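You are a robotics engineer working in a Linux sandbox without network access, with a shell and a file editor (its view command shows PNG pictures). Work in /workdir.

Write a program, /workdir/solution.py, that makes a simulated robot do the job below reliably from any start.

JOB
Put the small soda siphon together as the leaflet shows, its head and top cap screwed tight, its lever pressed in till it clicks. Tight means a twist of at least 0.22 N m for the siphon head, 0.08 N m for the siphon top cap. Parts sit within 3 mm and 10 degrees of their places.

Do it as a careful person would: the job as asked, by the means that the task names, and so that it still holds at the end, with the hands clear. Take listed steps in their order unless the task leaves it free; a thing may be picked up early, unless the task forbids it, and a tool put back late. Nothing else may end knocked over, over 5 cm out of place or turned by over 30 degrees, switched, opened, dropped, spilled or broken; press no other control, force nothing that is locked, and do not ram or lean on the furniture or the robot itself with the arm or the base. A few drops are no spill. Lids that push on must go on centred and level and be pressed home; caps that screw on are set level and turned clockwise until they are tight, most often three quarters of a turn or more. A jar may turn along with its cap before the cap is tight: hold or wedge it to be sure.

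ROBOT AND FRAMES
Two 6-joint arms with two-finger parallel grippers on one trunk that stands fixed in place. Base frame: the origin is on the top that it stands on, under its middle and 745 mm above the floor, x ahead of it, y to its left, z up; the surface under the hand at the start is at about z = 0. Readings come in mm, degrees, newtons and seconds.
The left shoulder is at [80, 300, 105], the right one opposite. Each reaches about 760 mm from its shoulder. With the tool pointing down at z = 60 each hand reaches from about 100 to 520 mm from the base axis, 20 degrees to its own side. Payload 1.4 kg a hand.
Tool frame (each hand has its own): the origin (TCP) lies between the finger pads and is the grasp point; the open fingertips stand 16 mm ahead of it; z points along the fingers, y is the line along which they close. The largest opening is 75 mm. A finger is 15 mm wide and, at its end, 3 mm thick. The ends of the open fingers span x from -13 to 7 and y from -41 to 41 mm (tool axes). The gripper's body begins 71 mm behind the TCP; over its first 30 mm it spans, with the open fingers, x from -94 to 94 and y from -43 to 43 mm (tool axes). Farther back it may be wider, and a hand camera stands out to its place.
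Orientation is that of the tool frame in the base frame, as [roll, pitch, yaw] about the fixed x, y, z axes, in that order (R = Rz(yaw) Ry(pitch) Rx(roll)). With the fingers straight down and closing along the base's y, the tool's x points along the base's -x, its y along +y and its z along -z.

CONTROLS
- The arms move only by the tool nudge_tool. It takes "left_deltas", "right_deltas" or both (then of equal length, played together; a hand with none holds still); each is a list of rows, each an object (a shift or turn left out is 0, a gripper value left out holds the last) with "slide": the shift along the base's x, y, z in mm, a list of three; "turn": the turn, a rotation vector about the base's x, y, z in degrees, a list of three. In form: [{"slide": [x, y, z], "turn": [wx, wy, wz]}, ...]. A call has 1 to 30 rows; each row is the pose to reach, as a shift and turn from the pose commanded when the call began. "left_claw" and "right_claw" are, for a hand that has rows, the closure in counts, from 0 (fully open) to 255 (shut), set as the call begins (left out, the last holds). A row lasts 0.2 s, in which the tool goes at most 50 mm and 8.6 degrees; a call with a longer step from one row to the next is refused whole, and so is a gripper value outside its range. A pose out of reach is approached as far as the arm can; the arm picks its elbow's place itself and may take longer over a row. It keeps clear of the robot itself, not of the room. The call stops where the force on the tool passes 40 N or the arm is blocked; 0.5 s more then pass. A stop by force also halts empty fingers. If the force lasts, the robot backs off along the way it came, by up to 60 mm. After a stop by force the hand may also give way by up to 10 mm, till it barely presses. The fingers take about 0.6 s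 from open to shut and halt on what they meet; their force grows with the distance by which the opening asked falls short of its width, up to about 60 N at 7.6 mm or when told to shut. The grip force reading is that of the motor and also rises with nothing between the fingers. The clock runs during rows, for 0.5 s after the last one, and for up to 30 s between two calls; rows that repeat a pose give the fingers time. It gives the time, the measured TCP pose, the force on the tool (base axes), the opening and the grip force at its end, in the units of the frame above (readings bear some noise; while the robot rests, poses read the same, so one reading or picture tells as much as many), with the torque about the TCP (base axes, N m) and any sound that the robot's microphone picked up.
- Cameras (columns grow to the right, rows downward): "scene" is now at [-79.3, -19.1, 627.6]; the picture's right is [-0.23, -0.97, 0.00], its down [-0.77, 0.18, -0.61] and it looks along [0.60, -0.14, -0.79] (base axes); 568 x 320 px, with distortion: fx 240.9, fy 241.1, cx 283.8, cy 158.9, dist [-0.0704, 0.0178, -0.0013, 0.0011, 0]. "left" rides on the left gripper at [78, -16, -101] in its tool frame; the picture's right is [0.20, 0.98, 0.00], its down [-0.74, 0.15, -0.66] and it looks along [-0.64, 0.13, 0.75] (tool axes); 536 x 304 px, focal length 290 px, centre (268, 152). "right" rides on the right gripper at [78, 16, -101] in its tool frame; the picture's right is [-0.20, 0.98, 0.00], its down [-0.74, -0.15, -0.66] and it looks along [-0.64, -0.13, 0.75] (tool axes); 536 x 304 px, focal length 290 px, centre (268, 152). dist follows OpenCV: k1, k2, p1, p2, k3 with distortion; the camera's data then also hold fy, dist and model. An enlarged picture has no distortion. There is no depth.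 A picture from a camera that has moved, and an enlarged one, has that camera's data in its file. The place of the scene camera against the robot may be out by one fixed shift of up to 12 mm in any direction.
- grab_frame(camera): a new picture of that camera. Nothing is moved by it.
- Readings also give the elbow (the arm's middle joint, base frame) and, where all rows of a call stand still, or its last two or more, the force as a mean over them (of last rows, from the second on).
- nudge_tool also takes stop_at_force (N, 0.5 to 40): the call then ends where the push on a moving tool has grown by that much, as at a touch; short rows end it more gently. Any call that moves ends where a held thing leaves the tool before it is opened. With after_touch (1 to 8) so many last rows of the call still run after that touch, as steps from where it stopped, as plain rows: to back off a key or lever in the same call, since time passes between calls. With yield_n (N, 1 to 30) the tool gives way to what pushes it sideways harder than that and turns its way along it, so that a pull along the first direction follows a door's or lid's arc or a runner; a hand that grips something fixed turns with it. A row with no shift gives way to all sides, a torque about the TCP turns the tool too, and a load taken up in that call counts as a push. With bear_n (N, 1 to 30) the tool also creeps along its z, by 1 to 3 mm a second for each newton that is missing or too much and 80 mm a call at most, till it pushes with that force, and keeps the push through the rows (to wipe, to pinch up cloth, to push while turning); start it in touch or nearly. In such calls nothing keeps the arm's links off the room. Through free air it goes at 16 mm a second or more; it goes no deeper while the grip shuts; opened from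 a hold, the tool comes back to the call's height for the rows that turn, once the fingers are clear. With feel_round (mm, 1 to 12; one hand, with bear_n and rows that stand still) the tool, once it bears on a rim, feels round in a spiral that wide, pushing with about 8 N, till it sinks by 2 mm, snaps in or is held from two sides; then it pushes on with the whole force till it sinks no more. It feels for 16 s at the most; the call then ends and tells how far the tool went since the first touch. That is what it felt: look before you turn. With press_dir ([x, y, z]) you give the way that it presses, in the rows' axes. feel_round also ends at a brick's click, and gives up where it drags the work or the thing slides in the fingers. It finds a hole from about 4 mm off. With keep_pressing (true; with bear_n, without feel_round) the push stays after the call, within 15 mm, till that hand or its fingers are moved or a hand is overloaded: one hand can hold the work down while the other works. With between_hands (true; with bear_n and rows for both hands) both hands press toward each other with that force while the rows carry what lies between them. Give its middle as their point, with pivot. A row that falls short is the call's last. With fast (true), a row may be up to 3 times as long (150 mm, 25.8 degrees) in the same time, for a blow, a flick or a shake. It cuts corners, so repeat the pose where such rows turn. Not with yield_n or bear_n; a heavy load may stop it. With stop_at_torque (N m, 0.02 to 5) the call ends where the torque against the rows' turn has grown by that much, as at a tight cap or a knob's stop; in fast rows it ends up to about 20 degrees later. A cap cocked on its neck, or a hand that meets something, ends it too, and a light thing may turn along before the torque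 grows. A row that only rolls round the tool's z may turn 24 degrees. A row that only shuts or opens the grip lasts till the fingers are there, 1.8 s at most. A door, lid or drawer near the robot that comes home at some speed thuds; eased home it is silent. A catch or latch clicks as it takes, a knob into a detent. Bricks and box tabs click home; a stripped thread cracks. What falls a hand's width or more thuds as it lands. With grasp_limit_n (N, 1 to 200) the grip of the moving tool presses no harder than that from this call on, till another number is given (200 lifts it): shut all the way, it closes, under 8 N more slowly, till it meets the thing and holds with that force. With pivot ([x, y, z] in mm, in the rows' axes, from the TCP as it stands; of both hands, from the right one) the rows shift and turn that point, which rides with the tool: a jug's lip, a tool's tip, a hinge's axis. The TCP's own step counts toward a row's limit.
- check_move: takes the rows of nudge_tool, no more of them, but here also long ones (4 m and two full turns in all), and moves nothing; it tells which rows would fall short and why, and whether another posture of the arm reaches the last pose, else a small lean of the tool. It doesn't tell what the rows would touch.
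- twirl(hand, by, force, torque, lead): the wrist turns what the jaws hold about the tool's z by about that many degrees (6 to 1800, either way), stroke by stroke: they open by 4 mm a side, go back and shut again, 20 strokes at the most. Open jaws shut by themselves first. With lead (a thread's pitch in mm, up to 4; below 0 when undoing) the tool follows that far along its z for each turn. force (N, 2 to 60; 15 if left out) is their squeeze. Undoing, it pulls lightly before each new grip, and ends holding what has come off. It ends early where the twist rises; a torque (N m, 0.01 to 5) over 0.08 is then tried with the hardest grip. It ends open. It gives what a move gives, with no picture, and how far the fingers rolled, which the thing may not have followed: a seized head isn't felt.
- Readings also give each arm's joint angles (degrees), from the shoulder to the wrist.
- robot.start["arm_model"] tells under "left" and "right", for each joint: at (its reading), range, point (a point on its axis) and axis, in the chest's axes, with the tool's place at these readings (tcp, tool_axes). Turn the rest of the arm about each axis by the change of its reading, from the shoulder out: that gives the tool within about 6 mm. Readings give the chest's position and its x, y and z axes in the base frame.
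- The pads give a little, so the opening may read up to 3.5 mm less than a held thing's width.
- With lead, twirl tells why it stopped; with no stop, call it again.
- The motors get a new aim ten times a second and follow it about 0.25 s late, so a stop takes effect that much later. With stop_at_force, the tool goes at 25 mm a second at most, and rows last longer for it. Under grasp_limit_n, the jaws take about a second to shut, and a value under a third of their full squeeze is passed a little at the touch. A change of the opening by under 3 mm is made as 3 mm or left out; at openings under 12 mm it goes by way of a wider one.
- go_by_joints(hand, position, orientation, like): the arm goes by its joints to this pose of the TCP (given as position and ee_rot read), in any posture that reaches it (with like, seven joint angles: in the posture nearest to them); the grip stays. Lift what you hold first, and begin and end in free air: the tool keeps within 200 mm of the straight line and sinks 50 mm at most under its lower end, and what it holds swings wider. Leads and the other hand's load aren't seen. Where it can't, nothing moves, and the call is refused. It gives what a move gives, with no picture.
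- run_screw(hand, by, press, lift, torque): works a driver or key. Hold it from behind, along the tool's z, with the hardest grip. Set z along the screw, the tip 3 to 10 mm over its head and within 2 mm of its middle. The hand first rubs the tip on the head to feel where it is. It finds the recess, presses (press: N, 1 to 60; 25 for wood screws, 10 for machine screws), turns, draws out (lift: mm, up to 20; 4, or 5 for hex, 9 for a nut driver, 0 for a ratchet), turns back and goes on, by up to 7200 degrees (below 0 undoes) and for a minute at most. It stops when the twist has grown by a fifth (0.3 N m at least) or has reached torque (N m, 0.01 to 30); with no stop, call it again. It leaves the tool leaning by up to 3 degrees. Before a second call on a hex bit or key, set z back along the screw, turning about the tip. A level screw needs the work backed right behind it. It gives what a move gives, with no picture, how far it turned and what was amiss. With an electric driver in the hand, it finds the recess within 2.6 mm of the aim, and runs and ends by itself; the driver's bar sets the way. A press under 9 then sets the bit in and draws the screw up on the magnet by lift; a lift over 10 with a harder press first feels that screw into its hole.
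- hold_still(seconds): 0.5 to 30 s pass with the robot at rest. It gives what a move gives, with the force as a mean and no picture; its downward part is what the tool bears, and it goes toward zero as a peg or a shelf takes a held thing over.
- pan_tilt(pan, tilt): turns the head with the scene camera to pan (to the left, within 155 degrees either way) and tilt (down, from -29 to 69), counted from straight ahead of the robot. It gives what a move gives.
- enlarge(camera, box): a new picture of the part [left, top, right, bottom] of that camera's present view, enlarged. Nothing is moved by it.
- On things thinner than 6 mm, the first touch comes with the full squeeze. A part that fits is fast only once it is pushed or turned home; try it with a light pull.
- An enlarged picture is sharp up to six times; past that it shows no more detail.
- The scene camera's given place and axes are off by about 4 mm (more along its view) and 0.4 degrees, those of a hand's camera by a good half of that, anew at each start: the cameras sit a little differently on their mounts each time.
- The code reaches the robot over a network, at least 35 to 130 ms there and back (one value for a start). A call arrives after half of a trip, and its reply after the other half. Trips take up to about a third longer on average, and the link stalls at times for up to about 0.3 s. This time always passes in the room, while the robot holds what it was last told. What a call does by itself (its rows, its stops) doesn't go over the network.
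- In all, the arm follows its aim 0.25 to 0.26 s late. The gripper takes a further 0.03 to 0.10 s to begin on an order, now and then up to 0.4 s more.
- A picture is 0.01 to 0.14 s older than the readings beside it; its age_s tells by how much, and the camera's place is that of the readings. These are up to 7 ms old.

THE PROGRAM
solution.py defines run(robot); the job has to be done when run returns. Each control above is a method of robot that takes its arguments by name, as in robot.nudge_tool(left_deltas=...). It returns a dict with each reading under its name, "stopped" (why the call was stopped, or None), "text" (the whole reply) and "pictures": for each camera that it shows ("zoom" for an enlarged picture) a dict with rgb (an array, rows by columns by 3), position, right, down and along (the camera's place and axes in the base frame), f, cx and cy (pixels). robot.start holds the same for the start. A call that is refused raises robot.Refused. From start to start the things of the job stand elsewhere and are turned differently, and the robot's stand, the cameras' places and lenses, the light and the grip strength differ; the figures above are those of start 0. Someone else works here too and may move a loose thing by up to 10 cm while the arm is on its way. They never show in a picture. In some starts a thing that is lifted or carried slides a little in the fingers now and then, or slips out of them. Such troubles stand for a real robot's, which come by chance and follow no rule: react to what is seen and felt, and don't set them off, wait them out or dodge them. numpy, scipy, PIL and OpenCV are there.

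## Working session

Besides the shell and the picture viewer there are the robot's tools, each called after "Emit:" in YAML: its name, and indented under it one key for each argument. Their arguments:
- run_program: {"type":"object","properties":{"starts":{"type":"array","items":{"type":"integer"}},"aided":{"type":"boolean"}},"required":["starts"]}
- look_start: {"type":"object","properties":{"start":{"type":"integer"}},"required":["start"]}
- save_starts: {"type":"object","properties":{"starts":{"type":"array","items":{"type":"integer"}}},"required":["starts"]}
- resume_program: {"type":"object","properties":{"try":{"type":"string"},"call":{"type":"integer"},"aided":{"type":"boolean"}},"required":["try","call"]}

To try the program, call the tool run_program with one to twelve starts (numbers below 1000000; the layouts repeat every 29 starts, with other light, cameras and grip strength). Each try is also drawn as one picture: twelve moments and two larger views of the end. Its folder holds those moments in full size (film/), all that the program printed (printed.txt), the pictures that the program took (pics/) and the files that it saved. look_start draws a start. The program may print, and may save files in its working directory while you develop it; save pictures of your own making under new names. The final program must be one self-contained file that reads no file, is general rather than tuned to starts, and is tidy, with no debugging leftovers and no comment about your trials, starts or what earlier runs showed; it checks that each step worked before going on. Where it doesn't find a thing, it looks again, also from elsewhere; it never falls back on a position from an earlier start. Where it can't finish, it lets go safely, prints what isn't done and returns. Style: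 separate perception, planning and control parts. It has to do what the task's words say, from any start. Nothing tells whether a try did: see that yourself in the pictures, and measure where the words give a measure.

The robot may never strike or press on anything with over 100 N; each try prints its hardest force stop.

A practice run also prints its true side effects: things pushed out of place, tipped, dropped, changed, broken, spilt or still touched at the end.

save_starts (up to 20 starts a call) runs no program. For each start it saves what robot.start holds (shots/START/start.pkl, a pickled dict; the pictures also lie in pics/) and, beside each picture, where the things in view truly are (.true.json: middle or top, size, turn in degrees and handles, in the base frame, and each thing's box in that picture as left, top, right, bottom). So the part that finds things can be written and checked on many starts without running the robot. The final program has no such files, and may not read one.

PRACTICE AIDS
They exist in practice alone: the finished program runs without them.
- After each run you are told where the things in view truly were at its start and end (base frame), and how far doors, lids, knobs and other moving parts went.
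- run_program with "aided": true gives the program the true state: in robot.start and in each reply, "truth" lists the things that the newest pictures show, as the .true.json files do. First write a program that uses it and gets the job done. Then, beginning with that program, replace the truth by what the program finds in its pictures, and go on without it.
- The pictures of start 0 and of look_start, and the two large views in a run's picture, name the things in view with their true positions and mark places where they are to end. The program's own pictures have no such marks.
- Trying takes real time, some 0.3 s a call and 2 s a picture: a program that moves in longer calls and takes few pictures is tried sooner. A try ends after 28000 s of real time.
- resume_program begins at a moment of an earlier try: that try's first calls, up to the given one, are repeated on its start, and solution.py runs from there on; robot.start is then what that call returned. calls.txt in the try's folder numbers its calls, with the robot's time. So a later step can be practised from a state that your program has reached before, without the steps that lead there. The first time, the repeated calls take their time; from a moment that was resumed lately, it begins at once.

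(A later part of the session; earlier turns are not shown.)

```bash
cd /workdir; cat src/f_scene.py src/f_sight.py src/g_collide.py
```

```text
# =====================================================================================
# Perception: what is known of the things
# =====================================================================================

class Thing:
    """A part as last seen: its pose T on the table, or in_hand in the tool's frame, and how far off that may be."""

    def __init__(self, part):
        self.part, self.name, self.shape = part, part.name, part.shape
        self.T = self.in_hand = self.landmark = None
        self.doubt = 0.0

    @property
    def standing(self):
        return self.T[2, 2] > 0.98

    @property
    def middle(self):
        return apply(self.T, self.part.shape.middle)

    def place(self, T, doubt):
        self.T, self.doubt = T, doubt


def upright(T, about):
    """T set truly upright, by a turn about a point of its own frame."""
    return turned(T, align(T[:3, 2], EZ), apply(T, about))


class World:
    """The parts, the order in which they have been fitted, and the things that stay where they are."""

    def __init__(self):
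        self.things = {name: Thing(part) for name, part in PARTS.items()}
        self.bottle = self.things['bottle']
        self.fitted = {}
        self.fixtures = []
        self.stand = None

    def loose(self):
        return [thing for thing in self.things.values() if thing.T is not None and thing.name not in self.fitted]

    def members(self):
        """The siphon so far: its parts with their poses on the bottle."""
        return {'bottle': np.eye(4), **self.fitted}

    def siphon_shape(self):
        shown = {name: T for name, T in self.members().items() if 'head' not in self.fitted or name not in ('seal', 'tube')}
        top = max(T[2, 3] + PARTS[name].balls[:, 2].max() for name, T in shown.items() if name != 'plunger')
        return Group([(SHAPES[name], T) for name, T in shown.items()], (0, 0, top - 3))

    def balls_of(self, thing):
        if thing is self.bottle:
            return np.vstack([moved_balls(thing.T @ T, PARTS[name].balls) for name, T in self.members().items()])
        return moved_balls(thing.T, thing.part.balls)


# =====================================================================================
# Perception: taking pictures and measuring in them
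# =====================================================================================

def corners_of(balls):
    """Points that span some balls."""
    return (balls[:, None, :3] + balls[:, None, 3:] * np.vstack([np.eye(3), -np.eye(3)])).reshape(-1, 3)


class Eyes:
    """The three cameras. A hand's camera is placed by the calibration and by the look of its own fingers."""

    def __init__(self, link, hands, calibration, world):
        self.link, self.hands, self.calibration, self.world = link, hands, calibration, world
        self.whole = {name: View(picture) for name, picture in link.readings['pictures'].items()}
        self.given = {side: inv(link.poses[side]) @ self.whole[side].frame for side in SIDES}
        self.mounts = dict(self.given)
        self.drift = {name: np.zeros(3) for name in self.whole}

    def measure_mount(self, hand):
        """Find a camera's place on its hand from the open fingers. Tells whether they were seen well."""
        view = View(self.link.call('grab_frame', camera=hand.side)['pictures'][hand.side])
        self.given[hand.side] = view.frame = inv(self.link.poses[hand.side]) @ view.frame
        shape = finger_shape(hand.opening, edges=True)
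        shape.middle = view.eye
        fits = [refine([view], shape, pose(start), np.eye(4), stiffness(2.5, 0.2, 0.2), (12, 8, 5, 3, 2, 1.5))
                for start in [(0, 0, 0), (3, 0, 3), (-3, 0, -3), (3, 0, -3), (-3, 0, 3)]]
        best = max(fits, key=lambda fit: fit.score)
        if best.score > 0.7:
            self.mounts[hand.side] = inv(best.T) @ view.frame
        return best.score > 0.7

    def camera(self, name):
        """A camera as it stands now, for working out what it would show."""
        if name in SIDES:
            self.whole[name].frame = self.hands[name].pose @ self.mounts[name]
        return self.whole[name]

    def picture(self, name, points=None, margin=0.0):
        """A new view, enlarged to show the points with a margin of so many millimetres."""
        box = None
        if points is not None:
            camera = self.camera(name)
            pixels = camera.project(points)
            scale = camera.scale(np.mean(points, 0))
            half = (pixels.max(0) - pixels.min(0)) / 2 + margin * scale
            half = camera.size / 2 * np.clip(np.max(2 * half / camera.size), max(scale, 1.0) / 6, 1)
            middle = np.clip((pixels.max(0) + pixels.min(0)) / 2, half, camera.size - half)
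            if half[0] < 0.45 * camera.size[0]:
                box = [round(float(v), 1) for v in np.clip(np.r_[middle - half, middle + half], 0, np.tile(camera.size, 2))]
        reply = self.link.call('enlarge', camera=name, box=box) if box else self.link.call('grab_frame', camera=name)
        view = View(reply['pictures']['zoom' if box else name])
        if name in SIDES:
            self.link.poses[name] = view.frame @ inv(self.given[name])
            view.frame = self.hands[name].pose @ self.mounts[name]
        elif not box:
            self.whole[name] = view
        view.covers = [(finger_shape(hand.opening), hand.pose) for hand in self.hands.values()
                       if points is None or norm(hand.pose[:3, 3] - np.mean(points, 0)) < 130 or hand.side == name]
        return view

    def sight(self, hand, thing, reach=None):
        """Find a thing on the table near where it was, with a hand's camera. Tells whether it was there."""
        reach = thing.doubt + 4 + 2.5 * self.calibration.doubt(hand.side, hand.joints)[0] if reach is None else reach
        siphon = thing is self.world.bottle
        shape = self.world.siphon_shape() if siphon else thing.part.shape
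        balls = self.world.balls_of(thing)
        balls = balls[balls[:, 2] > balls[:, 2].max() - 70]
        view = self.picture(hand.side, corners_of(balls), reach)
        if hand.load:
            view.covers.append((hand.load.shape, hand.pose @ hand.load.in_hand))
        unsure = thing.doubt > 5 and not thing.part.round
        turns = range(0, 360, 30) if thing.name == 'spring' else (0, -8, 8, -16, 16) if unsure else (0,)
        guesses = [turned(thing.T, rot_z(turn), thing.middle) for turn in turns]
        fit = locate([view], shape, guesses, reach, stiffness(reach, 4, 20), tries=8 if thing.name == 'spring' else 4)
        trace('sight ' + thing.name, view, [(shape, fit.T)], fit)
        if fit.score < (0.33 if thing.name == 'tube' else 0.42):
            return False
        before = hand.pose
        if thing.standing:
            middle = shape.middle + (12 * EZ if thing.name == 'tube' else 0)
            thing.landmark = None if thing.name in ('tube', 'spring') else self.calibration.add(hand.side, hand.joints, fit, middle, thing.landmark)
        T = hand.pose @ inv(before) @ fit.T
        if thing.landmark is not None:
            T = pose((*self.calibration.landmarks[thing.landmark]['place'], 0), rot_z(heading(T[:3, 0])))
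            T[:2, 3] -= (T[:3, :3] @ shape.middle)[:2]
        thing.place(T, 1.0)
        return True

    def inspect(self, hand, reach=5.0):
        """Measure how a hand holds its load. Tells whether the load was seen."""
        thing, guess = hand.load, hand.pose @ hand.load.in_hand
        balls = moved_balls(guess, thing.part.balls)
        view = self.picture(hand.side, corners_of(balls[np.linalg.norm(balls[:, :3] - hand.pose[:3, 3], axis=1) < 75]), reach + 2)
        fit = self.fit_load(view, hand, reach)
        trace('inspect ' + thing.name, view, [(thing.shape, fit.T)], fit)
        if fit.score > 0.4:
            thing.in_hand = inv(hand.pose) @ fit.T
        return fit.score > 0.4

    @staticmethod
    def fit_load(view, hand, reach, covers=()):
        guess, across = hand.pose @ hand.load.in_hand, hand.pose[:3, 1]
        K = stiffness(reach, 1.5, 5, across, rise=0.8)
        turns = (0, -6, 6) if reach > 3 else (0,)
        return locate([view], hand.load.shape, [turned(guess, rot(across * turn), hand.pose[:3, 3]) for turn in turns], reach, K, covers)

    def over_siphon(self, name, hand, mouth, reach):
        """A view of a load over the siphon, its camera shifted so that it shows the siphon where that is reckoned to be; or None."""
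        siphon, T = self.world.siphon_shape().around(mouth * EZ), self.world.bottle.T
        drift, held = self.drift[name], hand.pose @ hand.load.in_hand
        wide = 20.0 if name == 'scene' and not drift.any() else 5.0
        view = self.picture(name, np.array([apply(T, (0, 0, mouth - 16)), held[:3, 3] + 16 * EZ]) + drift, max(wide, reach))
        view.frame = shifted(view.frame, -drift)
        fit = locate([view], siphon, [T], wide, stiffness(wide, 1, 3), [(hand.load.shape, held)] if wide < 10 else ())
        trace(f'siphon {name}', view, [(siphon, fit.T)], fit)
        if fit.score < 0.42:
            return None
        move = apply(fit.T, siphon.middle) - apply(T, siphon.middle)
        view.frame = shifted(view.frame, -move)
        view.covers = [(shape, shifted(where, -move) if name == hand.side else where) for shape, where in view.covers] + [(siphon, T)]
        if name != hand.side:
            self.drift[name] = drift + move
        return view

    def compare(self, hand, cameras, mouth, guess, reach):
        """A load's pose over the siphon, from pictures that show both. None unless all the cameras agree on it."""
        views = [self.over_siphon(name, hand, mouth, reach) for name in cameras]
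        if None in views:
            return None
        load, closing = hand.load.shape.around((0, 0, 0)), hand.pose[:3, 1]
        H, g = np.diag([reach ** -2, reach ** -2, 1.5 ** -2]), np.zeros(3)
        for view in views:
            sight = unit(guess[:3, 3] - view.eye)
            fit = locate([view], load, [guess], reach, stiffness(reach, 2, 2, sight, rise=1.5))
            weight = (np.eye(3) - np.outer(sight, sight)) / 0.3 ** 2
            H, g = H + weight, g + weight @ (fit.position - guess[:3, 3])
        start = shifted(guess, np.linalg.solve(H, g))
        K = stiffness(1.5, 1.0, 3.0, closing)
        fit = refine(views, load, start, K=K, reaches=(5, 3, 2, 1.5))
        for view in views:
            trace('compare', view, [(load, fit.T)], fit)
        print('   compare', fit.position - guess[:3, 3], start[:3, 3] - guess[:3, 3], rotvec(fit.T[:3, :3] @ guess[:3, :3].T), [round(judge([view], load, fit.T)[0], 2) for view in views])
        return fit.T if min(judge([view], load, fit.T)[0] for view in views) > 0.33 else None


# =====================================================================================
# Planning: the arms as balls, the things round them as distance functions
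# =====================================================================================

LINK_BALLS = [
    [(0, 0, 60, 40), (0, 0, 110, 34), (0, 0, 160, 34), (0, 0, 210, 42), (0, 0, 264, 50)],
    [(-55, 0, 10, 48), (-60, 0, 60, 40), (-60, 0, 110, 32), (-60, 0, 155, 30), (-60, 0, 200, 32), (-60, 0, 245, 42)],
    [(-10, 0, 35, 30), (-55, 0, 40, 28), (-62, 0, 74, 40)],
    [(0, 0, 0, 33), (0, 0, 35, 31), (0, 0, 60, 30)],
]
FIRST_WRIST_BALL = len(LINK_BALLS[0]) + len(LINK_BALLS[1])
FIRST_HAND_BALL = sum(len(b) for b in LINK_BALLS)


def hand_balls(side, opening):
    """The gripper with its camera, in the tool's frame."""
    balls = [(x, y, -82, 20) for x in (-76, -44, -12) for y in (-26, 0, 26)]
    beside = -1 if side == 'left' else 1
    balls += [(x, beside * (x + 44) / 7.5, -112, r) for x, r in ((5, 14), (30, 13), (55, 13), (84, 20))]
    for s in (-1, 1):
        finger = [(x, 15, -55, 14) for x in (-79, -55, -30, -6)]
        finger += [(-47, 9, -38, 10), (-26, 9, -36, 11), (-3, 9, -36, 10), (-30, 5, -21, 7), (-15, 5, -20, 7), (0, 5, -20, 7)]
        finger += [(-17, 3, -6, 5), (-7, 3, -6, 5), (2, 3, -6, 5), (-10, 2, 4, 4), (3, 2, 4, 4), (-4, 1.5, 13, 2.5), (4.5, 1.5, 13, 2.5)]
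        balls += [(x, s * (opening / 2 + y), z, r) for x, y, z, r in finger]
    return np.array(balls, float)


def moved_balls(T, balls):
    return np.c_[apply(T, balls[:, :3]), balls[:, 3]]


def _turns(angles, axis):
    c, s = np.cos(np.radians(angles)), np.sin(np.radians(angles))
    i, j = (axis + 1) % 3, (axis + 2) % 3
    R = np.zeros((len(angles), 3, 3))
    R[:, axis, axis], R[:, i, i], R[:, j, j], R[:, i, j], R[:, j, i] = 1, c, c, -s, s
    return R


def arm_balls(model, joints, hand):
    """Centres (postures x balls x 3) and radii of an arm's balls, with those of its hand and load."""
    side, q = model.side, np.atleast_2d(joints) + model.offsets
    swing = _turns(q[:, 0], 2)
    R = [swing @ _turns(q[:, 1:k].sum(1), 1) for k in (2, 3, 4)]
    R.append(R[2] @ _turns(q[:, 4], 0) @ _turns(q[:, 5], 2))
    p = [ARM_BASE[side] + SHOULDER_OUT * swing[:, :, 0]]
    for turn, step in zip(R, ((0, 0, UPPER_ARM), (-60, 0, 245), (0, 0, WRIST_LINK), WRIST_TO_TCP)):
        p.append(p[-1] + turn @ np.array(step, float))
    groups = [np.array(b, float) for b in LINK_BALLS] + [moved_balls(model.tool, hand)]
    centres = [at[:, None] + b[:, :3] @ turn.transpose(0, 2, 1) for at, turn, b in zip(p, R + R[-1:], groups)]
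    return apply(model.base, np.concatenate(centres, 1)), np.concatenate([b[:, 3] for b in groups])


class Column:
    """An upright cylinder."""

    def __init__(self, at, radius, top, foot=-50.0):
        self.at, self.radius, self.top, self.foot = np.array(at[:2], float), radius, top, foot

    def distance(self, p):
        out = np.hypot(p[..., 0] - self.at[0], p[..., 1] - self.at[1]) - self.radius
        up = np.maximum(p[..., 2] - self.top, self.foot - p[..., 2])
        return np.where((out > 0) & (up > 0), np.hypot(out, up), np.maximum(out, up))


class Planes:
    """A convex solid, given by its faces' outward normals and offsets."""

    def __init__(self, planes, T=None):
        self.planes = np.array(planes, float).reshape(-1, 4) @ (np.eye(4) if T is None else inv(T))

    def distance(self, p):
        return (p @ self.planes[:, :3].T + self.planes[:, 3]).max(-1)


class Balls:
    def __init__(self, balls):
        balls = np.array(balls, float)
        self.centres, self.radii = balls[:, :3], balls[:, 3]

    def distance(self, p):
        flat = p.reshape(-1, 3)
        square = (flat * flat).sum(1)[:, None] - 2 * flat @ self.centres.T + (self.centres ** 2).sum(1)
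        return (np.sqrt(np.maximum(square, 0)) - self.radii).min(1).reshape(p.shape[:-1])


TRUNK = [Column((0, 0), 48, 60), Balls([(-z / 8, 0, z, 32) for z in range(60, 660, 30)])]
BASE_COLUMN = {side: Column(ARM_BASE[side], 50, 140) for side in SIDES}


def self_clearance(side, centres, radii):
    """How far an arm's wrist and hand stay from its own base and upper arm."""
    ends, sizes = centres[:, FIRST_WRIST_BALL + 1:], radii[FIRST_WRIST_BALL + 1:]
    upper = len(LINK_BALLS[0])
    between = np.linalg.norm(ends[:, :, None] - centres[:, None, :upper], axis=3) - radii[:upper]
    return (np.minimum(between.min(2), BASE_COLUMN[side].distance(ends)) - sizes).min(1)


class Space:
    """What one arm, with the balls of its hand and load, has to keep clear of. Obstacles come as (obstacle, margin)."""

    def __init__(self, model, hand, obstacles):
        self.model, self.hand, self.obstacles = model, hand, obstacles

    def gaps(self, joints):
        """For each posture and obstacle: the free distance beyond the margin. The arm itself is the last obstacle."""
        centres, radii = arm_balls(self.model, joints, self.hand)
        found = [(obstacle.distance(centres) - radii).min(1) - margin for obstacle, margin in self.obstacles]
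        return np.stack(found + [self_clearance(self.model.side, centres, radii) - 8], 1)

    def clearance(self, joints):
        return self.gaps(joints).min(1)


JOINT_SWEEP = np.array([8.0, 8.0, 7.0, 4.5, 3.5, 2.5])


def between_joints(a, b, step=14.0):
    n = max(1, math.ceil(norm((b - a) * JOINT_SWEEP) / step))
    return a + (b - a) * np.linspace(0, 1, n + 1)[:, None]


def plan_path(space, start, goal, margin, effort=500):
    """Corners of a path in the joints that keeps the margin, or near its ends as much as these do; None if there is none."""
    ends = np.array([start, goal])
    slack = np.minimum(space.gaps(ends), margin) - 2.0

    def free(a, b):
        q = between_joints(a, b)
        away = np.linalg.norm((q[:, None] - ends) * JOINT_SWEEP, axis=2)
        needed = np.minimum((slack + 0.08 * np.maximum(away - 20, 0)[:, :, None]).min(1), margin)
        return bool(np.all(space.gaps(q) >= needed))

    if free(start, goal):
        return [start, goal]
    rng = np.random.default_rng(int(abs(start.sum() * 100)))
    low, high = JOINT_LOW + 4, JOINT_HIGH - 4
    low[2] = 30.0
    trees = [([start], [-1]), ([goal], [-1])]

    def grow(tree, target, stride):
        nodes, parents = tree
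        i = int(np.argmin(np.linalg.norm((np.array(nodes) - target) * JOINT_SWEEP, axis=1)))
        length = norm((target - nodes[i]) * JOINT_SWEEP)
        new = target if length <= stride else nodes[i] + (target - nodes[i]) * stride / length
        if not free(nodes[i], new):
            return None
        nodes.append(new)
        parents.append(i)
        return new

    def branch(tree):
        nodes, parents = tree
        chain = [len(nodes) - 1]
        while parents[chain[-1]] >= 0:
            chain.append(parents[chain[-1]])
        return [nodes[i] for i in chain]

    for turn in range(effort):
        centre = start + (goal - start) * rng.random() + (0, -15, -10, 0, 0, 0)
        sample = np.clip(centre + rng.normal(size=6) * (15 + 0.12 * turn), low, high)
        new = grow(trees[turn % 2], sample, 260.0)
        if new is not None and grow(trees[1 - turn % 2], new, 1e9) is not None:
            path = branch(trees[0])[::-1] + branch(trees[1])[1:]
            for _ in range(25):
                dense = np.vstack([between_joints(a, b, 60.0)[:-1] for a, b in zip(path, path[1:])] + [goal])
                owner = np.concatenate([np.full(len(between_joints(a, b, 60.0)) - 1, k) for k, (a, b) in enumerate(zip(path, path[1:]))])
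                i, j = np.sort(rng.integers(0, len(owner), 2))
                if owner[i] < owner[j] and free(dense[i], dense[j]):
                    path = path[:owner[i] + 1] + [dense[i], dense[j]] + path[owner[j] + 1:]
            return path
    return None
```

```bash
cd /workdir; cat src/h_plan.py src/k_hand.py
```

```text
# =====================================================================================
# Planning: grasps and postures
# =====================================================================================

TABLE = Planes([0, 0, 1, 0])


def grasp_pose(part, spin, lean):
    """The tool's pose in a part's frame."""
    rotation = hand_rotation(spin, lean)
    return pose(part.grip - rotation @ part.depth, rotation)


def backed(T, distance):
    """A tool pose drawn back from what it grips, along its fingers and, near the table, a little upward."""
    return shifted(T, distance * unit((0.4 if T[2, 3] < 120 else 0.0) * EZ - T[:3, 2]))


def open_width(part):
    return min(75.0, part.width + 22.0)


class Planner:
    """Chooses postures that the arms can reach and that keep clear of everything known."""

    def __init__(self, world, hands):
        self.world, self.hands = world, hands

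    def arm_obstacle(self, hand, joints=None):
        centres, radii = arm_balls(hand.model, hand.joints if joints is None else joints, hand.balls())
        return Balls(np.c_[centres.reshape(-1, 3), np.tile(radii, len(centres))])

    def space(self, hand, balls=None, ignore=(), other_arm=True, table=0.0):
        """The obstacles for a hand. Things named in ignore are left out."""
        obstacles = [(TABLE, table), (BASE_COLUMN[other(hand.side)], 5)] + [(solid, 5) for solid in TRUNK] + self.world.fixtures
        obstacles += [(Balls(self.world.balls_of(thing)), thing.doubt / 2) for thing in self.world.loose() if thing.name not in ignore]
        if self.world.stand is not None and 'stand' not in ignore:
            obstacles += [(Column(self.world.stand, 41, 13), 3), (Column(self.world.stand, 24, 51), 3)]
        if other_arm:
            obstacles.append((self.arm_obstacle(self.hands[other(hand.side)]), 10))
        return Space(hand.model, hand.balls() if balls is None else balls, obstacles)

    @staticmethod
    def rate(space, poses, least=4.0):
        """The smallest joint margin and the smallest clearance over some poses; None if one is out of reach."""
        joints = []
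        for T in poses:
            joints.append(space.model.joints_for(T))
            if joint_margin(joints[-1]) < least:
                return None
        return min(map(joint_margin, joints)), float(space.clearance(np.array(joints)).min())

    def matings(self, hand, part, in_hand, site, spins=None):
        """Seated poses of a held part on the bottle at the site, best first, each with its merit."""
        space = self.space(hand, hand_balls(hand.side, part.width + 8), ('bottle', part.name), other_arm=False)
        space.obstacles.append((Column(site, 35, 135), 0))
        found = []
        for spin in np.arange(0, 360, 10) if spins is None else spins:
            seat = pose((site[0], site[1], part.seat), rot_z(spin))
            tool = seat @ inv(in_hand)
            rating = self.rate(space, [shifted(tool, EZ * (part.entry - part.seat + 14)), tool])
            if rating and rating[1] > 4:
                aside = abs(wrap(heading(-tool[:3, 0] + tool[:3, 2]) - heading(tool[:3, 3] - ARM_BASE[hand.side])))
                found.append((min(rating[0], 15) + min(rating[1], 20) / 2 - aside / 30, seat))
        return sorted(found, key=lambda option: -option[0])

    def grasps(self, thing):
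        """Tool poses in the part's frame that suit the way it lies, each with how much it is disliked."""
        part, up = thing.part, thing.T[2, :3]
        if thing.standing:
            spins = (0, 180) if part.name == 'lever' else np.arange(0, 360, 15)
            leans = [(sign * lean, 1.5 * k + (6 if sign < 0 else 0)) for k, lean in enumerate(part.leans) for sign in (1, -1)]
        else:
            spins = (heading(up), heading(up) + 180)
            leans = [(lean, abs(abs(lean) - 65) / 10 + (3 if lean < 0 else 0)) for lean in range(-104, 105, 8)]
        return [(grasp_pose(part, spin, lean), lean, dislike) for spin in spins for lean, dislike in leans]

    def picks(self, thing, site, sides=SIDES):
        """Ways to pick a thing up so that it can be fitted at the site, best first: (merit, hand, tool pose in its frame)."""
        found = []
        for hand in (self.hands[side] for side in sides):
            balls = hand_balls(hand.side, open_width(thing.part))
            space, mating = self.space(hand, balls, (thing.name,), other_arm=False, table=-14), {}
            floor = Space(hand.model, balls, [(TABLE, 0)])
            for grasp, lean, dislike in self.grasps(thing):
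                tool = thing.T @ grasp
                rating = self.rate(space, [tool, backed(tool, 50), shifted(tool, EZ * (60 if thing.name == 'tube' else 25))])
                if not rating or rating[1] < 5 or floor.gaps(hand.model.joints_for(tool))[0, 0] < -1:
                    continue
                if lean not in mating:
                    mating[lean] = self.matings(hand, thing.part, inv(grasp), site)
                if mating[lean]:
                    aside = abs(hand.model.joints_for(tool)[5])
                    found.append((min(rating[0], 15) + min(rating[1], 25) / 2 + mating[lean][0][0] / 2 - dislike - aside / 40, hand, grasp))
        return sorted(found, key=lambda option: -option[0])

    def rests(self, hand, shun=None):
        """A posture out of the way, also of an obstacle to be shunned."""
        space = self.space(hand, other_arm=False)
        if shun is not None:
            space.obstacles.append((shun, 10))
        outward = 1 if hand.side == 'left' else -1
        postures = np.array([(outward * swing, shoulder, elbow, pitch, 0, 0) for swing in (10, -10, 30, 55, 80, -30)
                             for shoulder, elbow, pitch in ((-25, 90, 55), (-30, 75, 50), (-35, 110, 60))], float)
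        return postures[np.argmax(np.minimum(space.clearance(postures), 55) - 0.5 * np.arange(len(postures)))]

    def lookouts(self, hand, point, blind, busy):
        """Postures from which a hand's camera sees a point from across a blind direction and past a busy arm, best first."""
        space = self.space(hand, hand_balls(hand.side, 75), other_arm=False)
        space.obstacles.append((busy, 5))
        found = []
        for yaw in range(-180, 180, 15):
            for lean in (30, 45, 60):
                for distance in (185, 215):
                    rotation = hand_rotation(yaw, lean)
                    sight = hand_rotation(yaw, lean + 24)[:, 2]
                    tool = pose(point - distance * sight - rotation @ (78, 0, -101), rotation)
                    rating = self.rate(space, [tool])
                    if rating and rating[1] > 14:
                        clear = busy.distance(point - np.linspace(25, distance, 12)[:, None] * sight).min()
                        merit = 30 * abs(cross(direction(yaw), direction(blind))[2]) + min(rating[1], 35) / 3 + min(rating[0], 10) / 2
                        found.append((merit + min(clear, 12) - distance / 15 - abs(lean - 45) / 10, space.model.joints_for(tool)))
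        return sorted(found, key=lambda option: -option[0])

    def holds(self, hand, site, busy):
        """Tool poses that hold the bottle by its body, clear of a busy arm and of the spout's sweep, best first."""
        space = self.space(hand, hand_balls(hand.side, 75), ('bottle',), other_arm=False, table=-8)
        space.obstacles += [(busy, 0)]
        found = []
        for yaw in range(-180, 180, 10):
            rotation = hand_rotation(yaw, 90)
            tool = pose((site[0], site[1], 114) - rotation @ (0, 0, 9), rotation)
            rating = self.rate(space, [tool, shifted(tool, -45 * tool[:3, 2] + 6 * EZ)])
            if rating and rating[1] > 5:
                found.append((min(rating[0], 15) + min(space.gaps(space.model.joints_for(tool))[0, -2], 40) / 2, tool))
        return sorted(found, key=lambda option: -option[0])

    def sector(self, hand, tool, centre, space):
        """How far a tool pose can be turned about the upright through a centre, as the longest run (from, to) of turns, clockwise."""
        turns = np.arange(180, -181, -5)
        joints = [space.model.joints_for(turned(tool, rot_z(turn), centre)) for turn in turns]
        free = np.array([joint_margin(q) > 4 and space.clearance(q)[0] > 6 for q in joints])
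        labels, count = ndimage.label(free)
        if not count:
            return 0, 0
        run = turns[labels == 1 + np.argmax(np.bincount(labels)[1:])]
        return run[0], run[-1]


# =====================================================================================
# Control: the link to the robot and the two hands
# =====================================================================================

class Trouble(Exception):
    """A step has gone wrong. It can be tried again after a new look."""


class Link:
    """The robot's tools, and the newest readings that they gave."""

    def __init__(self, robot):
        self.robot = robot
        self.note(robot.start)

    def note(self, reply):
        self.readings = reply
        self.poses = {side: read_pose(side, reply) for side in SIDES}

    def call(self, tool, **arguments):
        try:
            reply = getattr(self.robot, tool)(**arguments)
        except self.robot.Refused as refusal:
            raise Trouble(f'{tool} was refused: {refusal}') from None
        if 'clock' in reply:
            self.note(reply)
        return reply


def eased(costs):
    """Indices into a path, whose steps cost so many rows each, for rows that start and end gently."""
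    total = np.cumsum(np.r_[0.0, costs])
    count = 1
    while True:
        k = np.arange(count) + 0.75
        rates = np.minimum(1.0, np.minimum(k, k[::-1]) / 2.0)
        if rates.sum() >= total[-1]:
            return np.interp(np.cumsum(rates) / rates.sum() * total[-1], total + 1e-9 * np.arange(len(total)), np.arange(len(total)))
        count += 1


class Hand:
    """An arm with its gripper. Poses are true ones, as far as the calibration knows; the aim is the joints' command."""

    PLAY = 0.11

    def __init__(self, link, model):
        self.link, self.model, self.side = link, model, model.side
        self.aim = self.read
        self.play = 0.0
        self.claw = 0
        self.load = None
        self.push, self.push_point, self.twist = np.zeros(3), np.zeros(3), 0.0

    @property
    def read(self):
        return inverse(self.side, self.link.poses[self.side])

    @property
    def joints(self):
        return self.read + (self.play, 0, 0, 0, 0, 0)

    @property
    def pose(self):
        return self.model.true_pose(self.joints)

    @property
    def opening(self):
        return self.link.readings[self.side + '_grip_width']

    @property
    def force(self):
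        return np.array(self.link.readings[self.side + '_contact_force'], float)

    @property
    def torque(self):
        return np.array(self.link.readings[self.side + '_wrist_torque'], float)

    @property
    def lag(self):
        """How far the TCP is from where its aim should hold it: large where something is in the way."""
        return self.link.poses[self.side][:3, 3] - forward(self.side, self.aim - self.lead(self.read))[:3, 3]

    def lead(self, joints):
        """How far the aim must be ahead of the soft joints for the hand's push and its twist about the upright."""
        if not self.push.any() and not self.twist:
            return np.zeros(6)
        return levers(self.side, joints, self.push_point) @ np.r_[self.push, 0, 0, self.twist] / JOINT_SPRING

    def exert(self, up=0.0, point=(0, 0, 0), twist=0.0):
        """From the next move on, push upward with so many newtons at a point of the tool's frame, and twist."""
        self.push, self.push_point, self.twist = up * EZ, np.array(point, float), twist

    def effort(self, point=(0, 0, 0), twisting=False):
        """The force with which a point of the tool's frame pushes on the room, and the twist, by the strain of the joints."""
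        A = levers(self.side, self.read, point)[:, [0, 1, 2, 5] if twisting else [0, 1, 2]]
        strain = (self.aim - self.read) * JOINT_SPRING
        return np.linalg.lstsq(A / JOINT_FRICTION[:, None], strain / JOINT_FRICTION, rcond=None)[0]

    def balls(self, opening=None):
        own = hand_balls(self.side, self.opening if opening is None else opening)
        return own if self.load is None else np.vstack([own, moved_balls(self.load.in_hand, self.load.part.balls)])

    def joints_for(self, T):
        joints = self.model.joints_for(T)
        if joint_margin(joints) < -1:
            raise Trouble(f'the {self.side} hand cannot reach its goal')
        return joints

    def send(self, aims, **options):
        """One call, with a row for each aim. Gives the reply."""
        start, before = forward(self.side, self.aim), self.read[0]
        rows = [{'slide': (T[:3, 3] - start[:3, 3]).tolist(), 'turn': rotvec(T[:3, :3] @ start[:3, :3].T).tolist()}
                for T in (forward(self.side, aim) for aim in aims)]
        reply = self.link.call('nudge_tool', **{self.side + '_deltas': rows}, **options)
        for swing in np.diff([before] + [aim[0] + before - self.aim[0] for aim in aims[:-1]] + [self.read[0]]):
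            self.play = float(np.clip(self.play - swing, -self.PLAY, self.PLAY))
        self.aim = self.read if reply['stopped'] or 'bear_n' in options else aims[-1]
        return reply

    def follow(self, path, speed=36.0, turn=7.5, **options):
        """Run through a dense path of aims at so many millimetres and degrees a row. Gives why it stopped, or None."""
        path = np.array(path)
        poses = [forward(self.side, aim) for aim in path]
        costs = np.array([max(np.divide(gap(a, b), (speed, turn))) for a, b in zip(poses, poses[1:])])
        costs = np.maximum(costs, np.abs(np.diff(path, axis=0)).max(1) / 10.0)
        calls = math.ceil(costs.sum() / 24 + 1e-6)
        ends = np.minimum(np.searchsorted(np.cumsum(costs), costs.sum() * np.arange(1, calls + 1) / calls) + 1, len(costs))
        for first, last in zip(np.r_[0, ends[:-1]], ends):
            at = first + eased(costs[first:last])
            stopped = self.send(np.stack([np.interp(at, np.arange(len(path)), q) for q in path.T], 1), **options)['stopped']
            if stopped:
                return stopped
        return None

    def require(self, stopped):
        if stopped:
            raise Trouble(f'the {self.side} hand was stopped: {stopped}')

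    def travel(self, corners, speed=36.0):
        """Follow a planned path through free air."""
        path = np.vstack([between_joints(a, b, 8.0)[1:] for a, b in zip(corners, corners[1:])])
        self.require(self.follow([self.aim] + [joints + self.lead(joints) for joints in path], speed))
        if norm(self.lag) > 9:
            self.send([self.aim])
        if norm(self.lag) > 9:
            self.aim = self.read
            raise Trouble(f'the {self.side} hand fell short of its goal')

    def sweep(self, poses, keep_lag=False, **options):
        """Go through closely spaced poses. The joints' present lag is kept, or fades out."""
        lag = self.aim - self.joints - self.lead(self.joints)
        fade = np.ones(len(poses)) if keep_lag else np.linspace(1, 0, len(poses) + 1)[1:]
        path = [self.joints_for(T) for T in poses]
        return self.follow([self.aim] + [q + self.lead(q) + lag * share for q, share in zip(path, fade)], **options)

    def line(self, goal, speed=12.0, keep_lag=False):
        start = self.pose
        count = 1 + int(max(np.divide(gap(start, goal), (5.0, 2.0))))
        self.require(self.sweep([blend(start, goal, (k + 1) / count) for k in range(count)], keep_lag, speed=speed, turn=5.0))

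    def correct(self, goal, gain=1.0):
        self.require(self.send([self.aim + gain * (self.joints_for(goal) - self.joints)])['stopped'])

    def miss(self, goal, point=(0, 0, 0)):
        """From a point of the tool's frame to where it would be with the hand at the goal."""
        return apply(goal, point) - apply(self.pose, point)

    def reach(self, goal, point=(0, 0, 0), across=0.6, rise=1.0, tries=5, speed=12.0):
        """Go to a pose in a straight line, and creep till a point of the tool's frame is that near to its place."""
        if max(np.divide(gap(self.pose, goal), (4.0, 2.0))) > 1:
            self.line(goal, speed)
        for attempt in range(tries):
            miss = self.miss(goal, point)
            if norm(miss[:2]) <= across and abs(miss[2]) <= rise and gap(self.pose, goal)[1] < 0.8:
                break
            if norm(self.lag) > 7:
                if norm(miss) > 4:
                    raise Trouble(f'the {self.side} hand is held back')
                return self.line(self.pose)
            self.correct(goal, 1.0 if attempt < 2 else 0.75)

    def set_claw(self, counts, **options):
        self.claw = counts
        return self.send([self.aim], **{self.side + '_claw': counts}, **options)

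    def relax(self):
        """Stop pushing, and stay."""
        self.exert()
        self.line(self.pose, 8.0)

    def open(self, width=75.0):
        self.load = None
        self.exert()
        self.set_claw(int(round(255 * (1 - min(width, 75.0) / 75.0))), grasp_limit_n=200)

    def close(self, force):
        """Shut the fingers with that force, and wait till they rest. Gives the opening."""
        self.set_claw(255, grasp_limit_n=force)
        for _ in range(4):
            before = self.opening
            self.send([self.aim])
            if abs(self.opening - before) < 0.5:
                break
        return self.opening
```

```bash
cd /workdir; cat src/m_moves.py src/x_dev.py; cat exp.py
```

```text
# =====================================================================================
# Control: moving through the room, picking up and putting down
# =====================================================================================

class Mover:
    """The two arms at work among the things."""

    def __init__(self, robot):
        self.link = Link(robot)
        self.world = World()
        self.calibration = Calibration()
        self.hands = {side: Hand(self.link, self.calibration.models[side]) for side in SIDES}
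        self.eyes = Eyes(self.link, self.hands, self.calibration, self.world)
        self.planner = Planner(self.world, self.hands)

    def partner(self, hand):
        return self.hands[other(hand.side)]

    def rise(self, hand, height=285.0):
        """Straight up from whatever is between the fingers, leaning no more than the wrist needs."""
        start, lean, poses = hand.pose, 0.0, []
        axis = direction(heading(start[:3, 3] - ARM_BASE[hand.side]) - 90)
        for z in np.arange(start[2, 3] + 5, height, 5.0):
            while True:
                T = pose((*start[:2, 3], z), rot(axis * lean) @ start[:3, :3])
                if joint_margin(hand.model.joints_for(T)) > 3 or lean > 60:
                    break
                lean += 0.5
            poses.append(T)
        if poses:
            hand.require(hand.sweep(poses, speed=25.0))

    def go(self, hand, goal, ignore=(), margin=22.0, speed=36.0):
        """Take an arm to a posture on a free path. The other arm makes way if it has to."""
        partner = self.partner(hand)
        if partner.load is None and self.planner.space(hand, ignore=ignore).gaps(goal)[0, -2] < 12:
            self.rest(partner, self.planner.arm_obstacle(hand, goal))
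        for wanted in (margin, margin / 2):
            path = plan_path(self.planner.space(hand, ignore=ignore), hand.joints, goal, wanted)
            if path is not None:
                return hand.travel(path, speed)
        raise Trouble(f'no free path for the {hand.side} arm')

    def rest(self, hand, shun=None):
        goal = self.planner.rests(hand, shun)
        if np.abs(goal - hand.joints).max() > 4:
            path = plan_path(self.planner.space(hand), hand.joints, goal, 22.0) or plan_path(self.planner.space(hand), hand.joints, goal, 8.0)
            if path is None:
                raise Trouble(f'the {hand.side} arm cannot get out of the way')
            hand.travel(path)

    def pick(self, thing, site, sides=SIDES):
        """Pick a thing up from the table in a way that suits its place in the siphon. Gives the hand."""
        part = thing.part
        for _ in range(4):
            options = self.planner.picks(thing, site, sides)
            if not options:
                raise Trouble(f'no way to grip the {thing.name}')
            merit, hand, grasp = options[0]
            print('pick', thing.name, hand.side, len(options), merit, hand.model.joints_for(thing.T @ grasp))
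            hand.open(open_width(part))
            self.go(hand, hand.joints_for(backed(thing.T @ grasp, 70 if part.name == 'bottle' else 50)))
            planned = thing.T
            if not self.eyes.sight(hand, thing):
                raise Trouble(f'the {thing.name} is not where it was')
            if np.all(np.less(gap(planned, thing.T), (25, 20))):
                break
        hand.line(backed(thing.T @ grasp, 45 if part.name == 'bottle' else 22))
        if not self.eyes.sight(hand, thing, 5):
            raise Trouble(f'the {thing.name} is not where it was')
        hand.reach(thing.T @ grasp, part.depth, across=0.7, rise=0.7, speed=8)
        state(hand, 'at grasp')
        in_hand = inv(hand.pose) @ thing.T
        if part.name == 'seal':
            hand.open(24.5)
            hand.send([hand.aim])
            opening = hand.opening
            in_hand = in_hand @ pose(rotation=rot_z(heading(in_hand[1, :3]) - 90))
            thing.shape = Squashed(part.shape, opening / part.width)
        else:
            opening = hand.close(part.squeeze)
        state(hand, 'closed')
        if not part.width - 5 < opening < part.width + 3:
            hand.open(open_width(part))
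            hand.line(backed(hand.pose, 40))
            raise Trouble(f'the grip on the {thing.name} failed')
        thing.in_hand = shifted(in_hand, -EY * apply(in_hand, part.grip)[1])
        hand.load, thing.T, thing.landmark = thing, None, None
        hand.exert(part.weight, apply(thing.in_hand, part.centre))
        hand.line(shifted(hand.pose, EZ * (60 if part.name == 'tube' else 25)), speed=8)
        state(hand, 'lifted')
        self.eyes.inspect(hand)
        return hand


class Mating:
    """A held part on its way into the siphon: heights are those of its foot."""

    def __init__(self, mover, hand, seat):
        self.mover, self.hand, self.thing, self.part, self.rotation = mover, hand, hand.load, hand.load.part, seat[:3, :3]
        self.bottle, self.eyes = mover.world.bottle, mover.eyes
        self.bias = np.zeros(3)

    def tool(self, height):
        return pose(self.bottle.T[:3, 3] + height * EZ - self.bias, self.rotation) @ inv(self.thing.in_hand)

    @property
    def foot(self):
        return (self.hand.pose @ self.thing.in_hand)[:3, 3] + self.bias - self.bottle.T[:3, 3]

    def hover(self, height, across=0.5):
        hand = self.hand
        hand.reach(self.tool(height), self.thing.in_hand[:3, 3], across=across)
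        self.height, self.lag = height, hand.aim - hand.joints - hand.lead(hand.joints)

    def measure(self, cameras, reach=4.0):
        """See how the part truly hangs over the siphon. Tells whether that worked."""
        held = self.hand.pose @ self.thing.in_hand
        T = self.eyes.compare(self.hand, cameras, self.part.entry, shifted(held, self.bias), reach)
        if T is not None:
            held = self.hand.pose @ self.thing.in_hand
            self.bias = T[:3, 3] - held[:3, 3]
            rotation = align(held[:3, 2], T[:3, 2]) @ held[:3, :3] if self.part.round else T[:3, :3]
            self.thing.in_hand = inv(self.hand.pose) @ pose(held[:3, 3], rotation)
            print('  foot', self.foot, 'bias', self.bias)
        return T is not None

    def sink(self, height, speed=6.0):
        """Straight down or up from a hover, with the joints' lag as it was there."""
        hand = self.hand
        heights = np.linspace(self.height, height, 2 + int(abs(height - self.height) / 4))
        path = [hand.joints_for(self.tool(z)) for z in heights]
        self.height = height
        hand.require(hand.follow([hand.aim] + [q + hand.lead(q) + self.lag for q in path[1:]], speed))

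    def straighten(self):
        """Put the measured offset of a long part's foot down to a slant in the fingers."""
        T = self.hand.pose @ self.thing.in_hand
        grip = apply(T, self.part.grip)
        self.thing.in_hand = inv(self.hand.pose) @ turned(T, align(T[:3, 3] - grip, T[:3, 3] + self.bias - grip), grip)
        self.bias = self.bias * EZ


import pickle, os, builtins
np.set_printoptions(precision=2, suppress=True, linewidth=200)
_f = open('out.txt', 'w')
def print(*a, **k):
    builtins.print(*a, file=_f, flush=True, **k)
os.makedirs('tr', exist_ok=True); _n = [0]
def trace(tag, view, items, fit=None):
    _n[0] += 1; k = 1.5
    im = cv2.resize(view.rgb[..., ::-1], None, fx=k, fy=k, interpolation=cv2.INTER_CUBIC)
    for shape, T in items:
        e = Edges(view, shape, T, spacing=6)
        if len(e):
            for p in e.pixels(T)[0]: cv2.circle(im, tuple(int(v) for v in np.round(((p+.5)*k-.5)*16)), 14, (0,255,0), -1, cv2.LINE_AA, 4)
    text = f'{_n[0]} {tag}' + (f' {fit.score:.2f} n{fit.count:.0f}' if fit else '')
    cv2.putText(im, text, (3, 18), 0, 0.6, (0,255,255), 2); cv2.imwrite(f'tr/{_n[0]:03d}.jpg', im)
    pickle.dump(dict(tag=tag, rgb=view.rgb, frame=view.frame, f=view.f, centre=view.centre, dist=view.dist, poses=[T for _, T in items], covers=[T for _, T in view.covers], fit=fit and (fit.score, fit.T)), open(f'tr/{_n[0]:03d}.pkl', 'wb'))
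    print('  #', text, *([fit.position, 'axis', np.degrees(fit.axis[:2])] if fit else []))
NAMES = {'bottle':'small siphon bottle','seal':'neck seal','tube':'dip tube','head':'siphon head','plunger':'valve plunger','lever':'siphon lever','spring':'valve spring','cap':'siphon top cap'}
def state(hand, tag=''):
    r = hand.link.readings
    print(f'{tag} t{r["clock"]} {hand.side} p', hand.pose[:3,3], 'lag', hand.lag, 'E', hand.effort(twisting=True), 'F', hand.force, 'M', hand.torque, 'w', hand.opening, r[hand.side+'_grip_force'], r['stopped'] if 'stopped' in r else '', {k: v for k, v in r.items() if not k.startswith(('left', 'right', 'chest', 'head pan', 'clock', 'text', 'pictures', 'stopped', 'truth'))})
def truth_all(job):
    T = {}
    for pan in (25, -25):
        job.link.call('pan_tilt', pan=pan, tilt=55); T.update({t['name']: t for t in job.link.call('grab_frame', camera='scene')['truth']})
    return T
def truth_survey(job, wall):
    T = truth_all(job); w = job.world; w.fixtures = [(Planes(wall), 10)]
    for n, t in T.items():
        c = t['centre']; s = t['size']
        if 'leaflet' in n or 'box' in n:
            b = box(-s[0]/2, s[0]/2, -s[1]/2, s[1]/2, -50, s[2]); w.fixtures.append((Planes(b.planes, pose((c[0], c[1], 0), rot_z(t['yaw']))), 5))
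        if 'stand' in n: w.stand = np.array(c)
    for n, full in NAMES.items():
        if full not in T: print('no truth', n); continue
        t = T[full]; c = np.array(t['centre']); th = w.things[n]; print(n, t)
        if n == 'lever': R = rot_z(t['yaw']); th.place(pose(c - R @ (26.4, 0, 7), R), 4)
        elif n == 'head': th.place(pose(c - (0, 0, 13)), 4)
        else: th.place(pose((c[0], c[1], t['foot_top_z'][0])), 4)
    return T
_calls = [0]; _call = Link.call
def _counted(self, tool, **a):
    r = _call(self, tool, **a); _calls[0] += 1
    if r.get('sound') or r.get('heard') or 'hear' in r.get('text', '').lower() or 'sound' in r.get('text', '').lower(): print('  SOUND', _calls[0], [l for l in r['text'].split('\n') if 'hear' in l.lower() or 'sound' in l.lower()])
    return r
Link.call = _counted
def _cls(name): return globals()[name]
class _P(pickle.Pickler):
    def persistent_id(s, o):
        if isinstance(o, type) and globals().get(o.__name__) is o and o.__module__ == Link.__module__: return ('cls', o.__name__)
        if isinstance(o, Part): return ('part', o.name)
        if o is s.robot: return ('robot', 0)
class _U(pickle.Unpickler):
    def persistent_load(s, k): return globals()[k[1]] if k[0] == 'cls' else PARTS[k[1]] if k[0] == 'part' else s.robot
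def checkpoint(m, tag, extra=None):
    m.link.call('hold_still', seconds=0.5)
    for v in m.eyes.whole.values(): v._tone = {}
    with open(f'ck_{tag}.pkl', 'wb') as f:
        p = _P(f); p.robot = m.link.robot; p.dump((m, extra, _calls[0]))
    print('CHECKPOINT', tag, 'call', _calls[0])
def restore(robot, run, tag):
    import glob
    with open(glob.glob(f'/workdir/runs/{run}*/ck_{tag}.pkl')[0], 'rb') as f:
        u = _U(f); u.robot = robot; m, extra, _calls[0] = u.load()
    for th in m.world.things.values():
        if not isinstance(th.shape, Squashed): th.shape = th.part.shape
    return m if extra is None else (m, extra)
def snap(m, name, point, size=25, tag='snap'):
    trace(tag, m.eyes.picture(name, [point - size * EZ, point + size * EZ], 5), [])
def upgrade(m):
    if not hasattr(m.eyes, 'drift'): m.eyes.drift = {name: np.zeros(3) for name in m.eyes.whole}
def tru(m, *names):
    T = {t['name']: t for t in m.link.call('grab_frame', camera='scene')['truth']}
    for n in names: print('TRUTH', T.get(NAMES[n], n))
def find_head(m):
    th = m.world.things['head']; c = th.T[:3, 3] + (0, 0, 13); S = th.part.shape.around((19.5, 0, 29.5))
    v = m.eyes.picture('scene', [c - 40 * EY, c + 40 * EY, c + 40 * EX, c - 40 * EX], 15)
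    G = []
    for R in RESTS['head']:
        for yaw in range(0, 360, 15):
            T = pose(rotation=rot_z(yaw)) @ R; T[:2, 3] += (c - apply(T, S.middle))[:2]; G.append(T)
    f = locate([v], S, G, 20, stiffness(15, 1, 15), tries=8); trace('head', v, [(S, f.T)], f)
    mid = apply(f.T, S.middle); T = shifted(f.T, c - mid); th.place(T, 6)
def start_job(robot, wall):
    m = Mover(robot)
    for h in m.hands.values(): m.rise(h); print(m.eyes.measure_mount(h), m.eyes.mounts[h.side][:3,3])
    for h in m.hands.values(): h.travel([h.joints, np.array([(55 if h.side=='left' else 0),-25,90,55,0,0.])])
    truth_survey(m, wall); m.link.call('pan_tilt',pan=0,tilt=55); m.eyes.picture('scene'); find_head(m)
    return m
def move_bottle(m, site):
    b=m.world.bottle
    real=m.planner.matings; m.planner.matings=lambda h,p,*a: [(0,None)] if p.name=='bottle' else real(h,p,*a)
    h=m.pick(b,site); del m.planner.matings
    B=h.pose@b.in_hand; print(B)
    goal=pose(site+EZ*25,upright(B,(0,0,0))[:3,:3])
    h.line(goal@inv(b.in_hand),speed=20); state(h,'carried'); assert m.eyes.inspect(h)
    for z in (5,0,-3):
        h.line(pose(site+EZ*z,goal[:3,:3])@inv(b.in_hand),speed=6); state(h,f'z{z}'); print((h.pose@b.in_hand)[:3,2:].T)
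    h.relax(); state(h,'relaxed')
    b.place(upright(h.pose@b.in_hand,(0,0,0)),2); b.T[2,3]=0
    h.open(75); h.line(backed(h.pose,55)); assert m.eyes.sight(h,b); print(b.T)
def present(m, h, spins=None):
    w=m.world; b=w.bottle; th=h.load; part=th.part
    M=Mating(m,h,m.planner.matings(h,part,th.in_hand,b.T[:3,3],spins)[0][1])
    m.go(h,h.joints_for(M.tool(part.entry+14)),ignore=('stand',) if part.name=='tube' else ())
    m.eyes.inspect(h)
    if part.name!='tube': m.eyes.sight(h,b)
    o=m.partner(h); P=b.T[:3,3]+EZ*(part.entry+3)
    L=m.planner.lookouts(o,P,0 if part.name=='tube' else heading(h.pose[:3,2]),m.planner.arm_obstacle(h,np.array([h.joints_for(M.tool(z)) for z in np.linspace(part.entry+14,part.seat,4)]))); print(len(L),L[0])
    o.open(75); m.go(o,L[0][1]); assert m.eyes.sight(o,b)
    M.cams=[o.side,'scene'] if part.name=='tube' else [h.side,o.side]
    M.hover(part.entry+8); print(M.measure(M.cams)); M.hover(part.entry+3,.3); print(M.measure(M.cams)); M.hover(part.entry+3,.3)
    return M
def lower(m, M, heights, look=True):
    h=M.hand; P=m.world.bottle.T[:3,3]+EZ*M.part.entry
    for z in heights:
        M.sink(z); state(h,f'z{z}'); print('   foot',M.foot)
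        if look: snap(m,other(h.side),P,24,f'z{z}')
        if h.lag[2]>7: break
def let_go(m, M, width=None):
    h=M.hand; th=M.thing
    h.relax(); h.open(width or open_width(M.part)); th.shape=th.part.shape; h.line(backed(h.pose,30))
    m.world.fitted[th.name]=pose((0,0,M.part.seat),m.world.bottle.T[:3,:3].T@M.rotation)
    m.eyes.sight(h,m.world.bottle,5); tru(m,th.name,'bottle')
_log = open('log.pkl', 'wb'); _send = Hand.send
def _logged(self, aims, **o):
    a0, q0 = self.aim, self.read; r = _send(self, aims, **o)
    pickle.dump(dict(side=self.side, a0=a0, q0=q0, aims=np.array(aims), q=self.read, F=self.force, M=self.torque, load=self.load and self.load.name, stopped=r['stopped'], o=o, w=self.opening, t=r['clock']), _log); _log.flush()
    return r
Hand.send = _logged
def hold(m, o, busy):
    b=m.world.bottle
    H=m.planner.holds(o,b.T[:3,3],busy); print('holds',[(round(a),round(heading(T[:3,2]))) for a,T in H])
    G=inv(b.T)@H[0][1]; o.open(75)
    m.go(o,o.joints_for(shifted(b.T@G,-55*(b.T@G)[:3,2]+8*EZ)))
    m.eyes.sight(o,b); o.reach(b.T@G,speed=8,across=.5); state(o,'holder there'); print(o.close(40)); o.relax(); state(o,'holding')
def tz(m,name):
    T = {t['name']: t for t in m.link.call('grab_frame', camera='scene')['truth']}
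    t=T.get(NAMES[name]); bb=T.get(NAMES['bottle']); print('      T',t and (t['centre'],t['yaw'],t['tilt'],t['foot_top_z']),bb and (bb['centre'],bb['yaw'],bb['tilt']))
def arc(h,T0,c,a0,a1,pitch=0,**o):
    n=int(abs(a1-a0)/2)+1
    return h.sweep([shifted(turned(T0,rot_z(a),c),EZ*pitch*a/360) for a in np.linspace(a0,a1,n+1)[1:]],**o)
def spin_of(h,T0): return rotvec(h.pose[:3,:3]@T0[:3,:3].T)[2]
def run(robot):
    m,(M,y0,hi,lo,now,z)=restore(robot,'034','t11'); w=m.world; b=w.bottle; h=M.hand; o=m.partner(h); part=M.part; z=224
    part.grip[2]=18
    def tool(yaw,z): return pose(b.T[:3,3]+EZ*z-M.bias*(1,1,0))@grasp_pose(part,yaw,45)
    for k,F in enumerate((10,10,10,15,20,30,45,60)):
        h.open(48); h.reach(tool(now,z)); print('close',F,h.close(F))
        T=h.pose; c=apply(T,part.depth); h.exert(-1.5,part.depth); L=[]
        for t in range(0,-88,-11):
            arc(h,T,c,t,t-11,pitch=1.5,turn=3); L.append((spin_of(h,T)-t+11,h.effort(twisting=True)[3],h.torque[2],h.link.readings[h.side+'_grip_force'],o.torque[2]))
        print(np.array(L).T); tz(m,'cap'); now+=spin_of(h,T)
        h.relax(); h.open(48); tz(m,'cap')
        h.line(tool(now,z)); arc(h,tool(now,z),b.T[:3,3],0,y0+hi-4-now,turn=7); now=y0+hi-4
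        checkpoint(m,f'u{k}',(M,y0,hi,lo,now,z))
```

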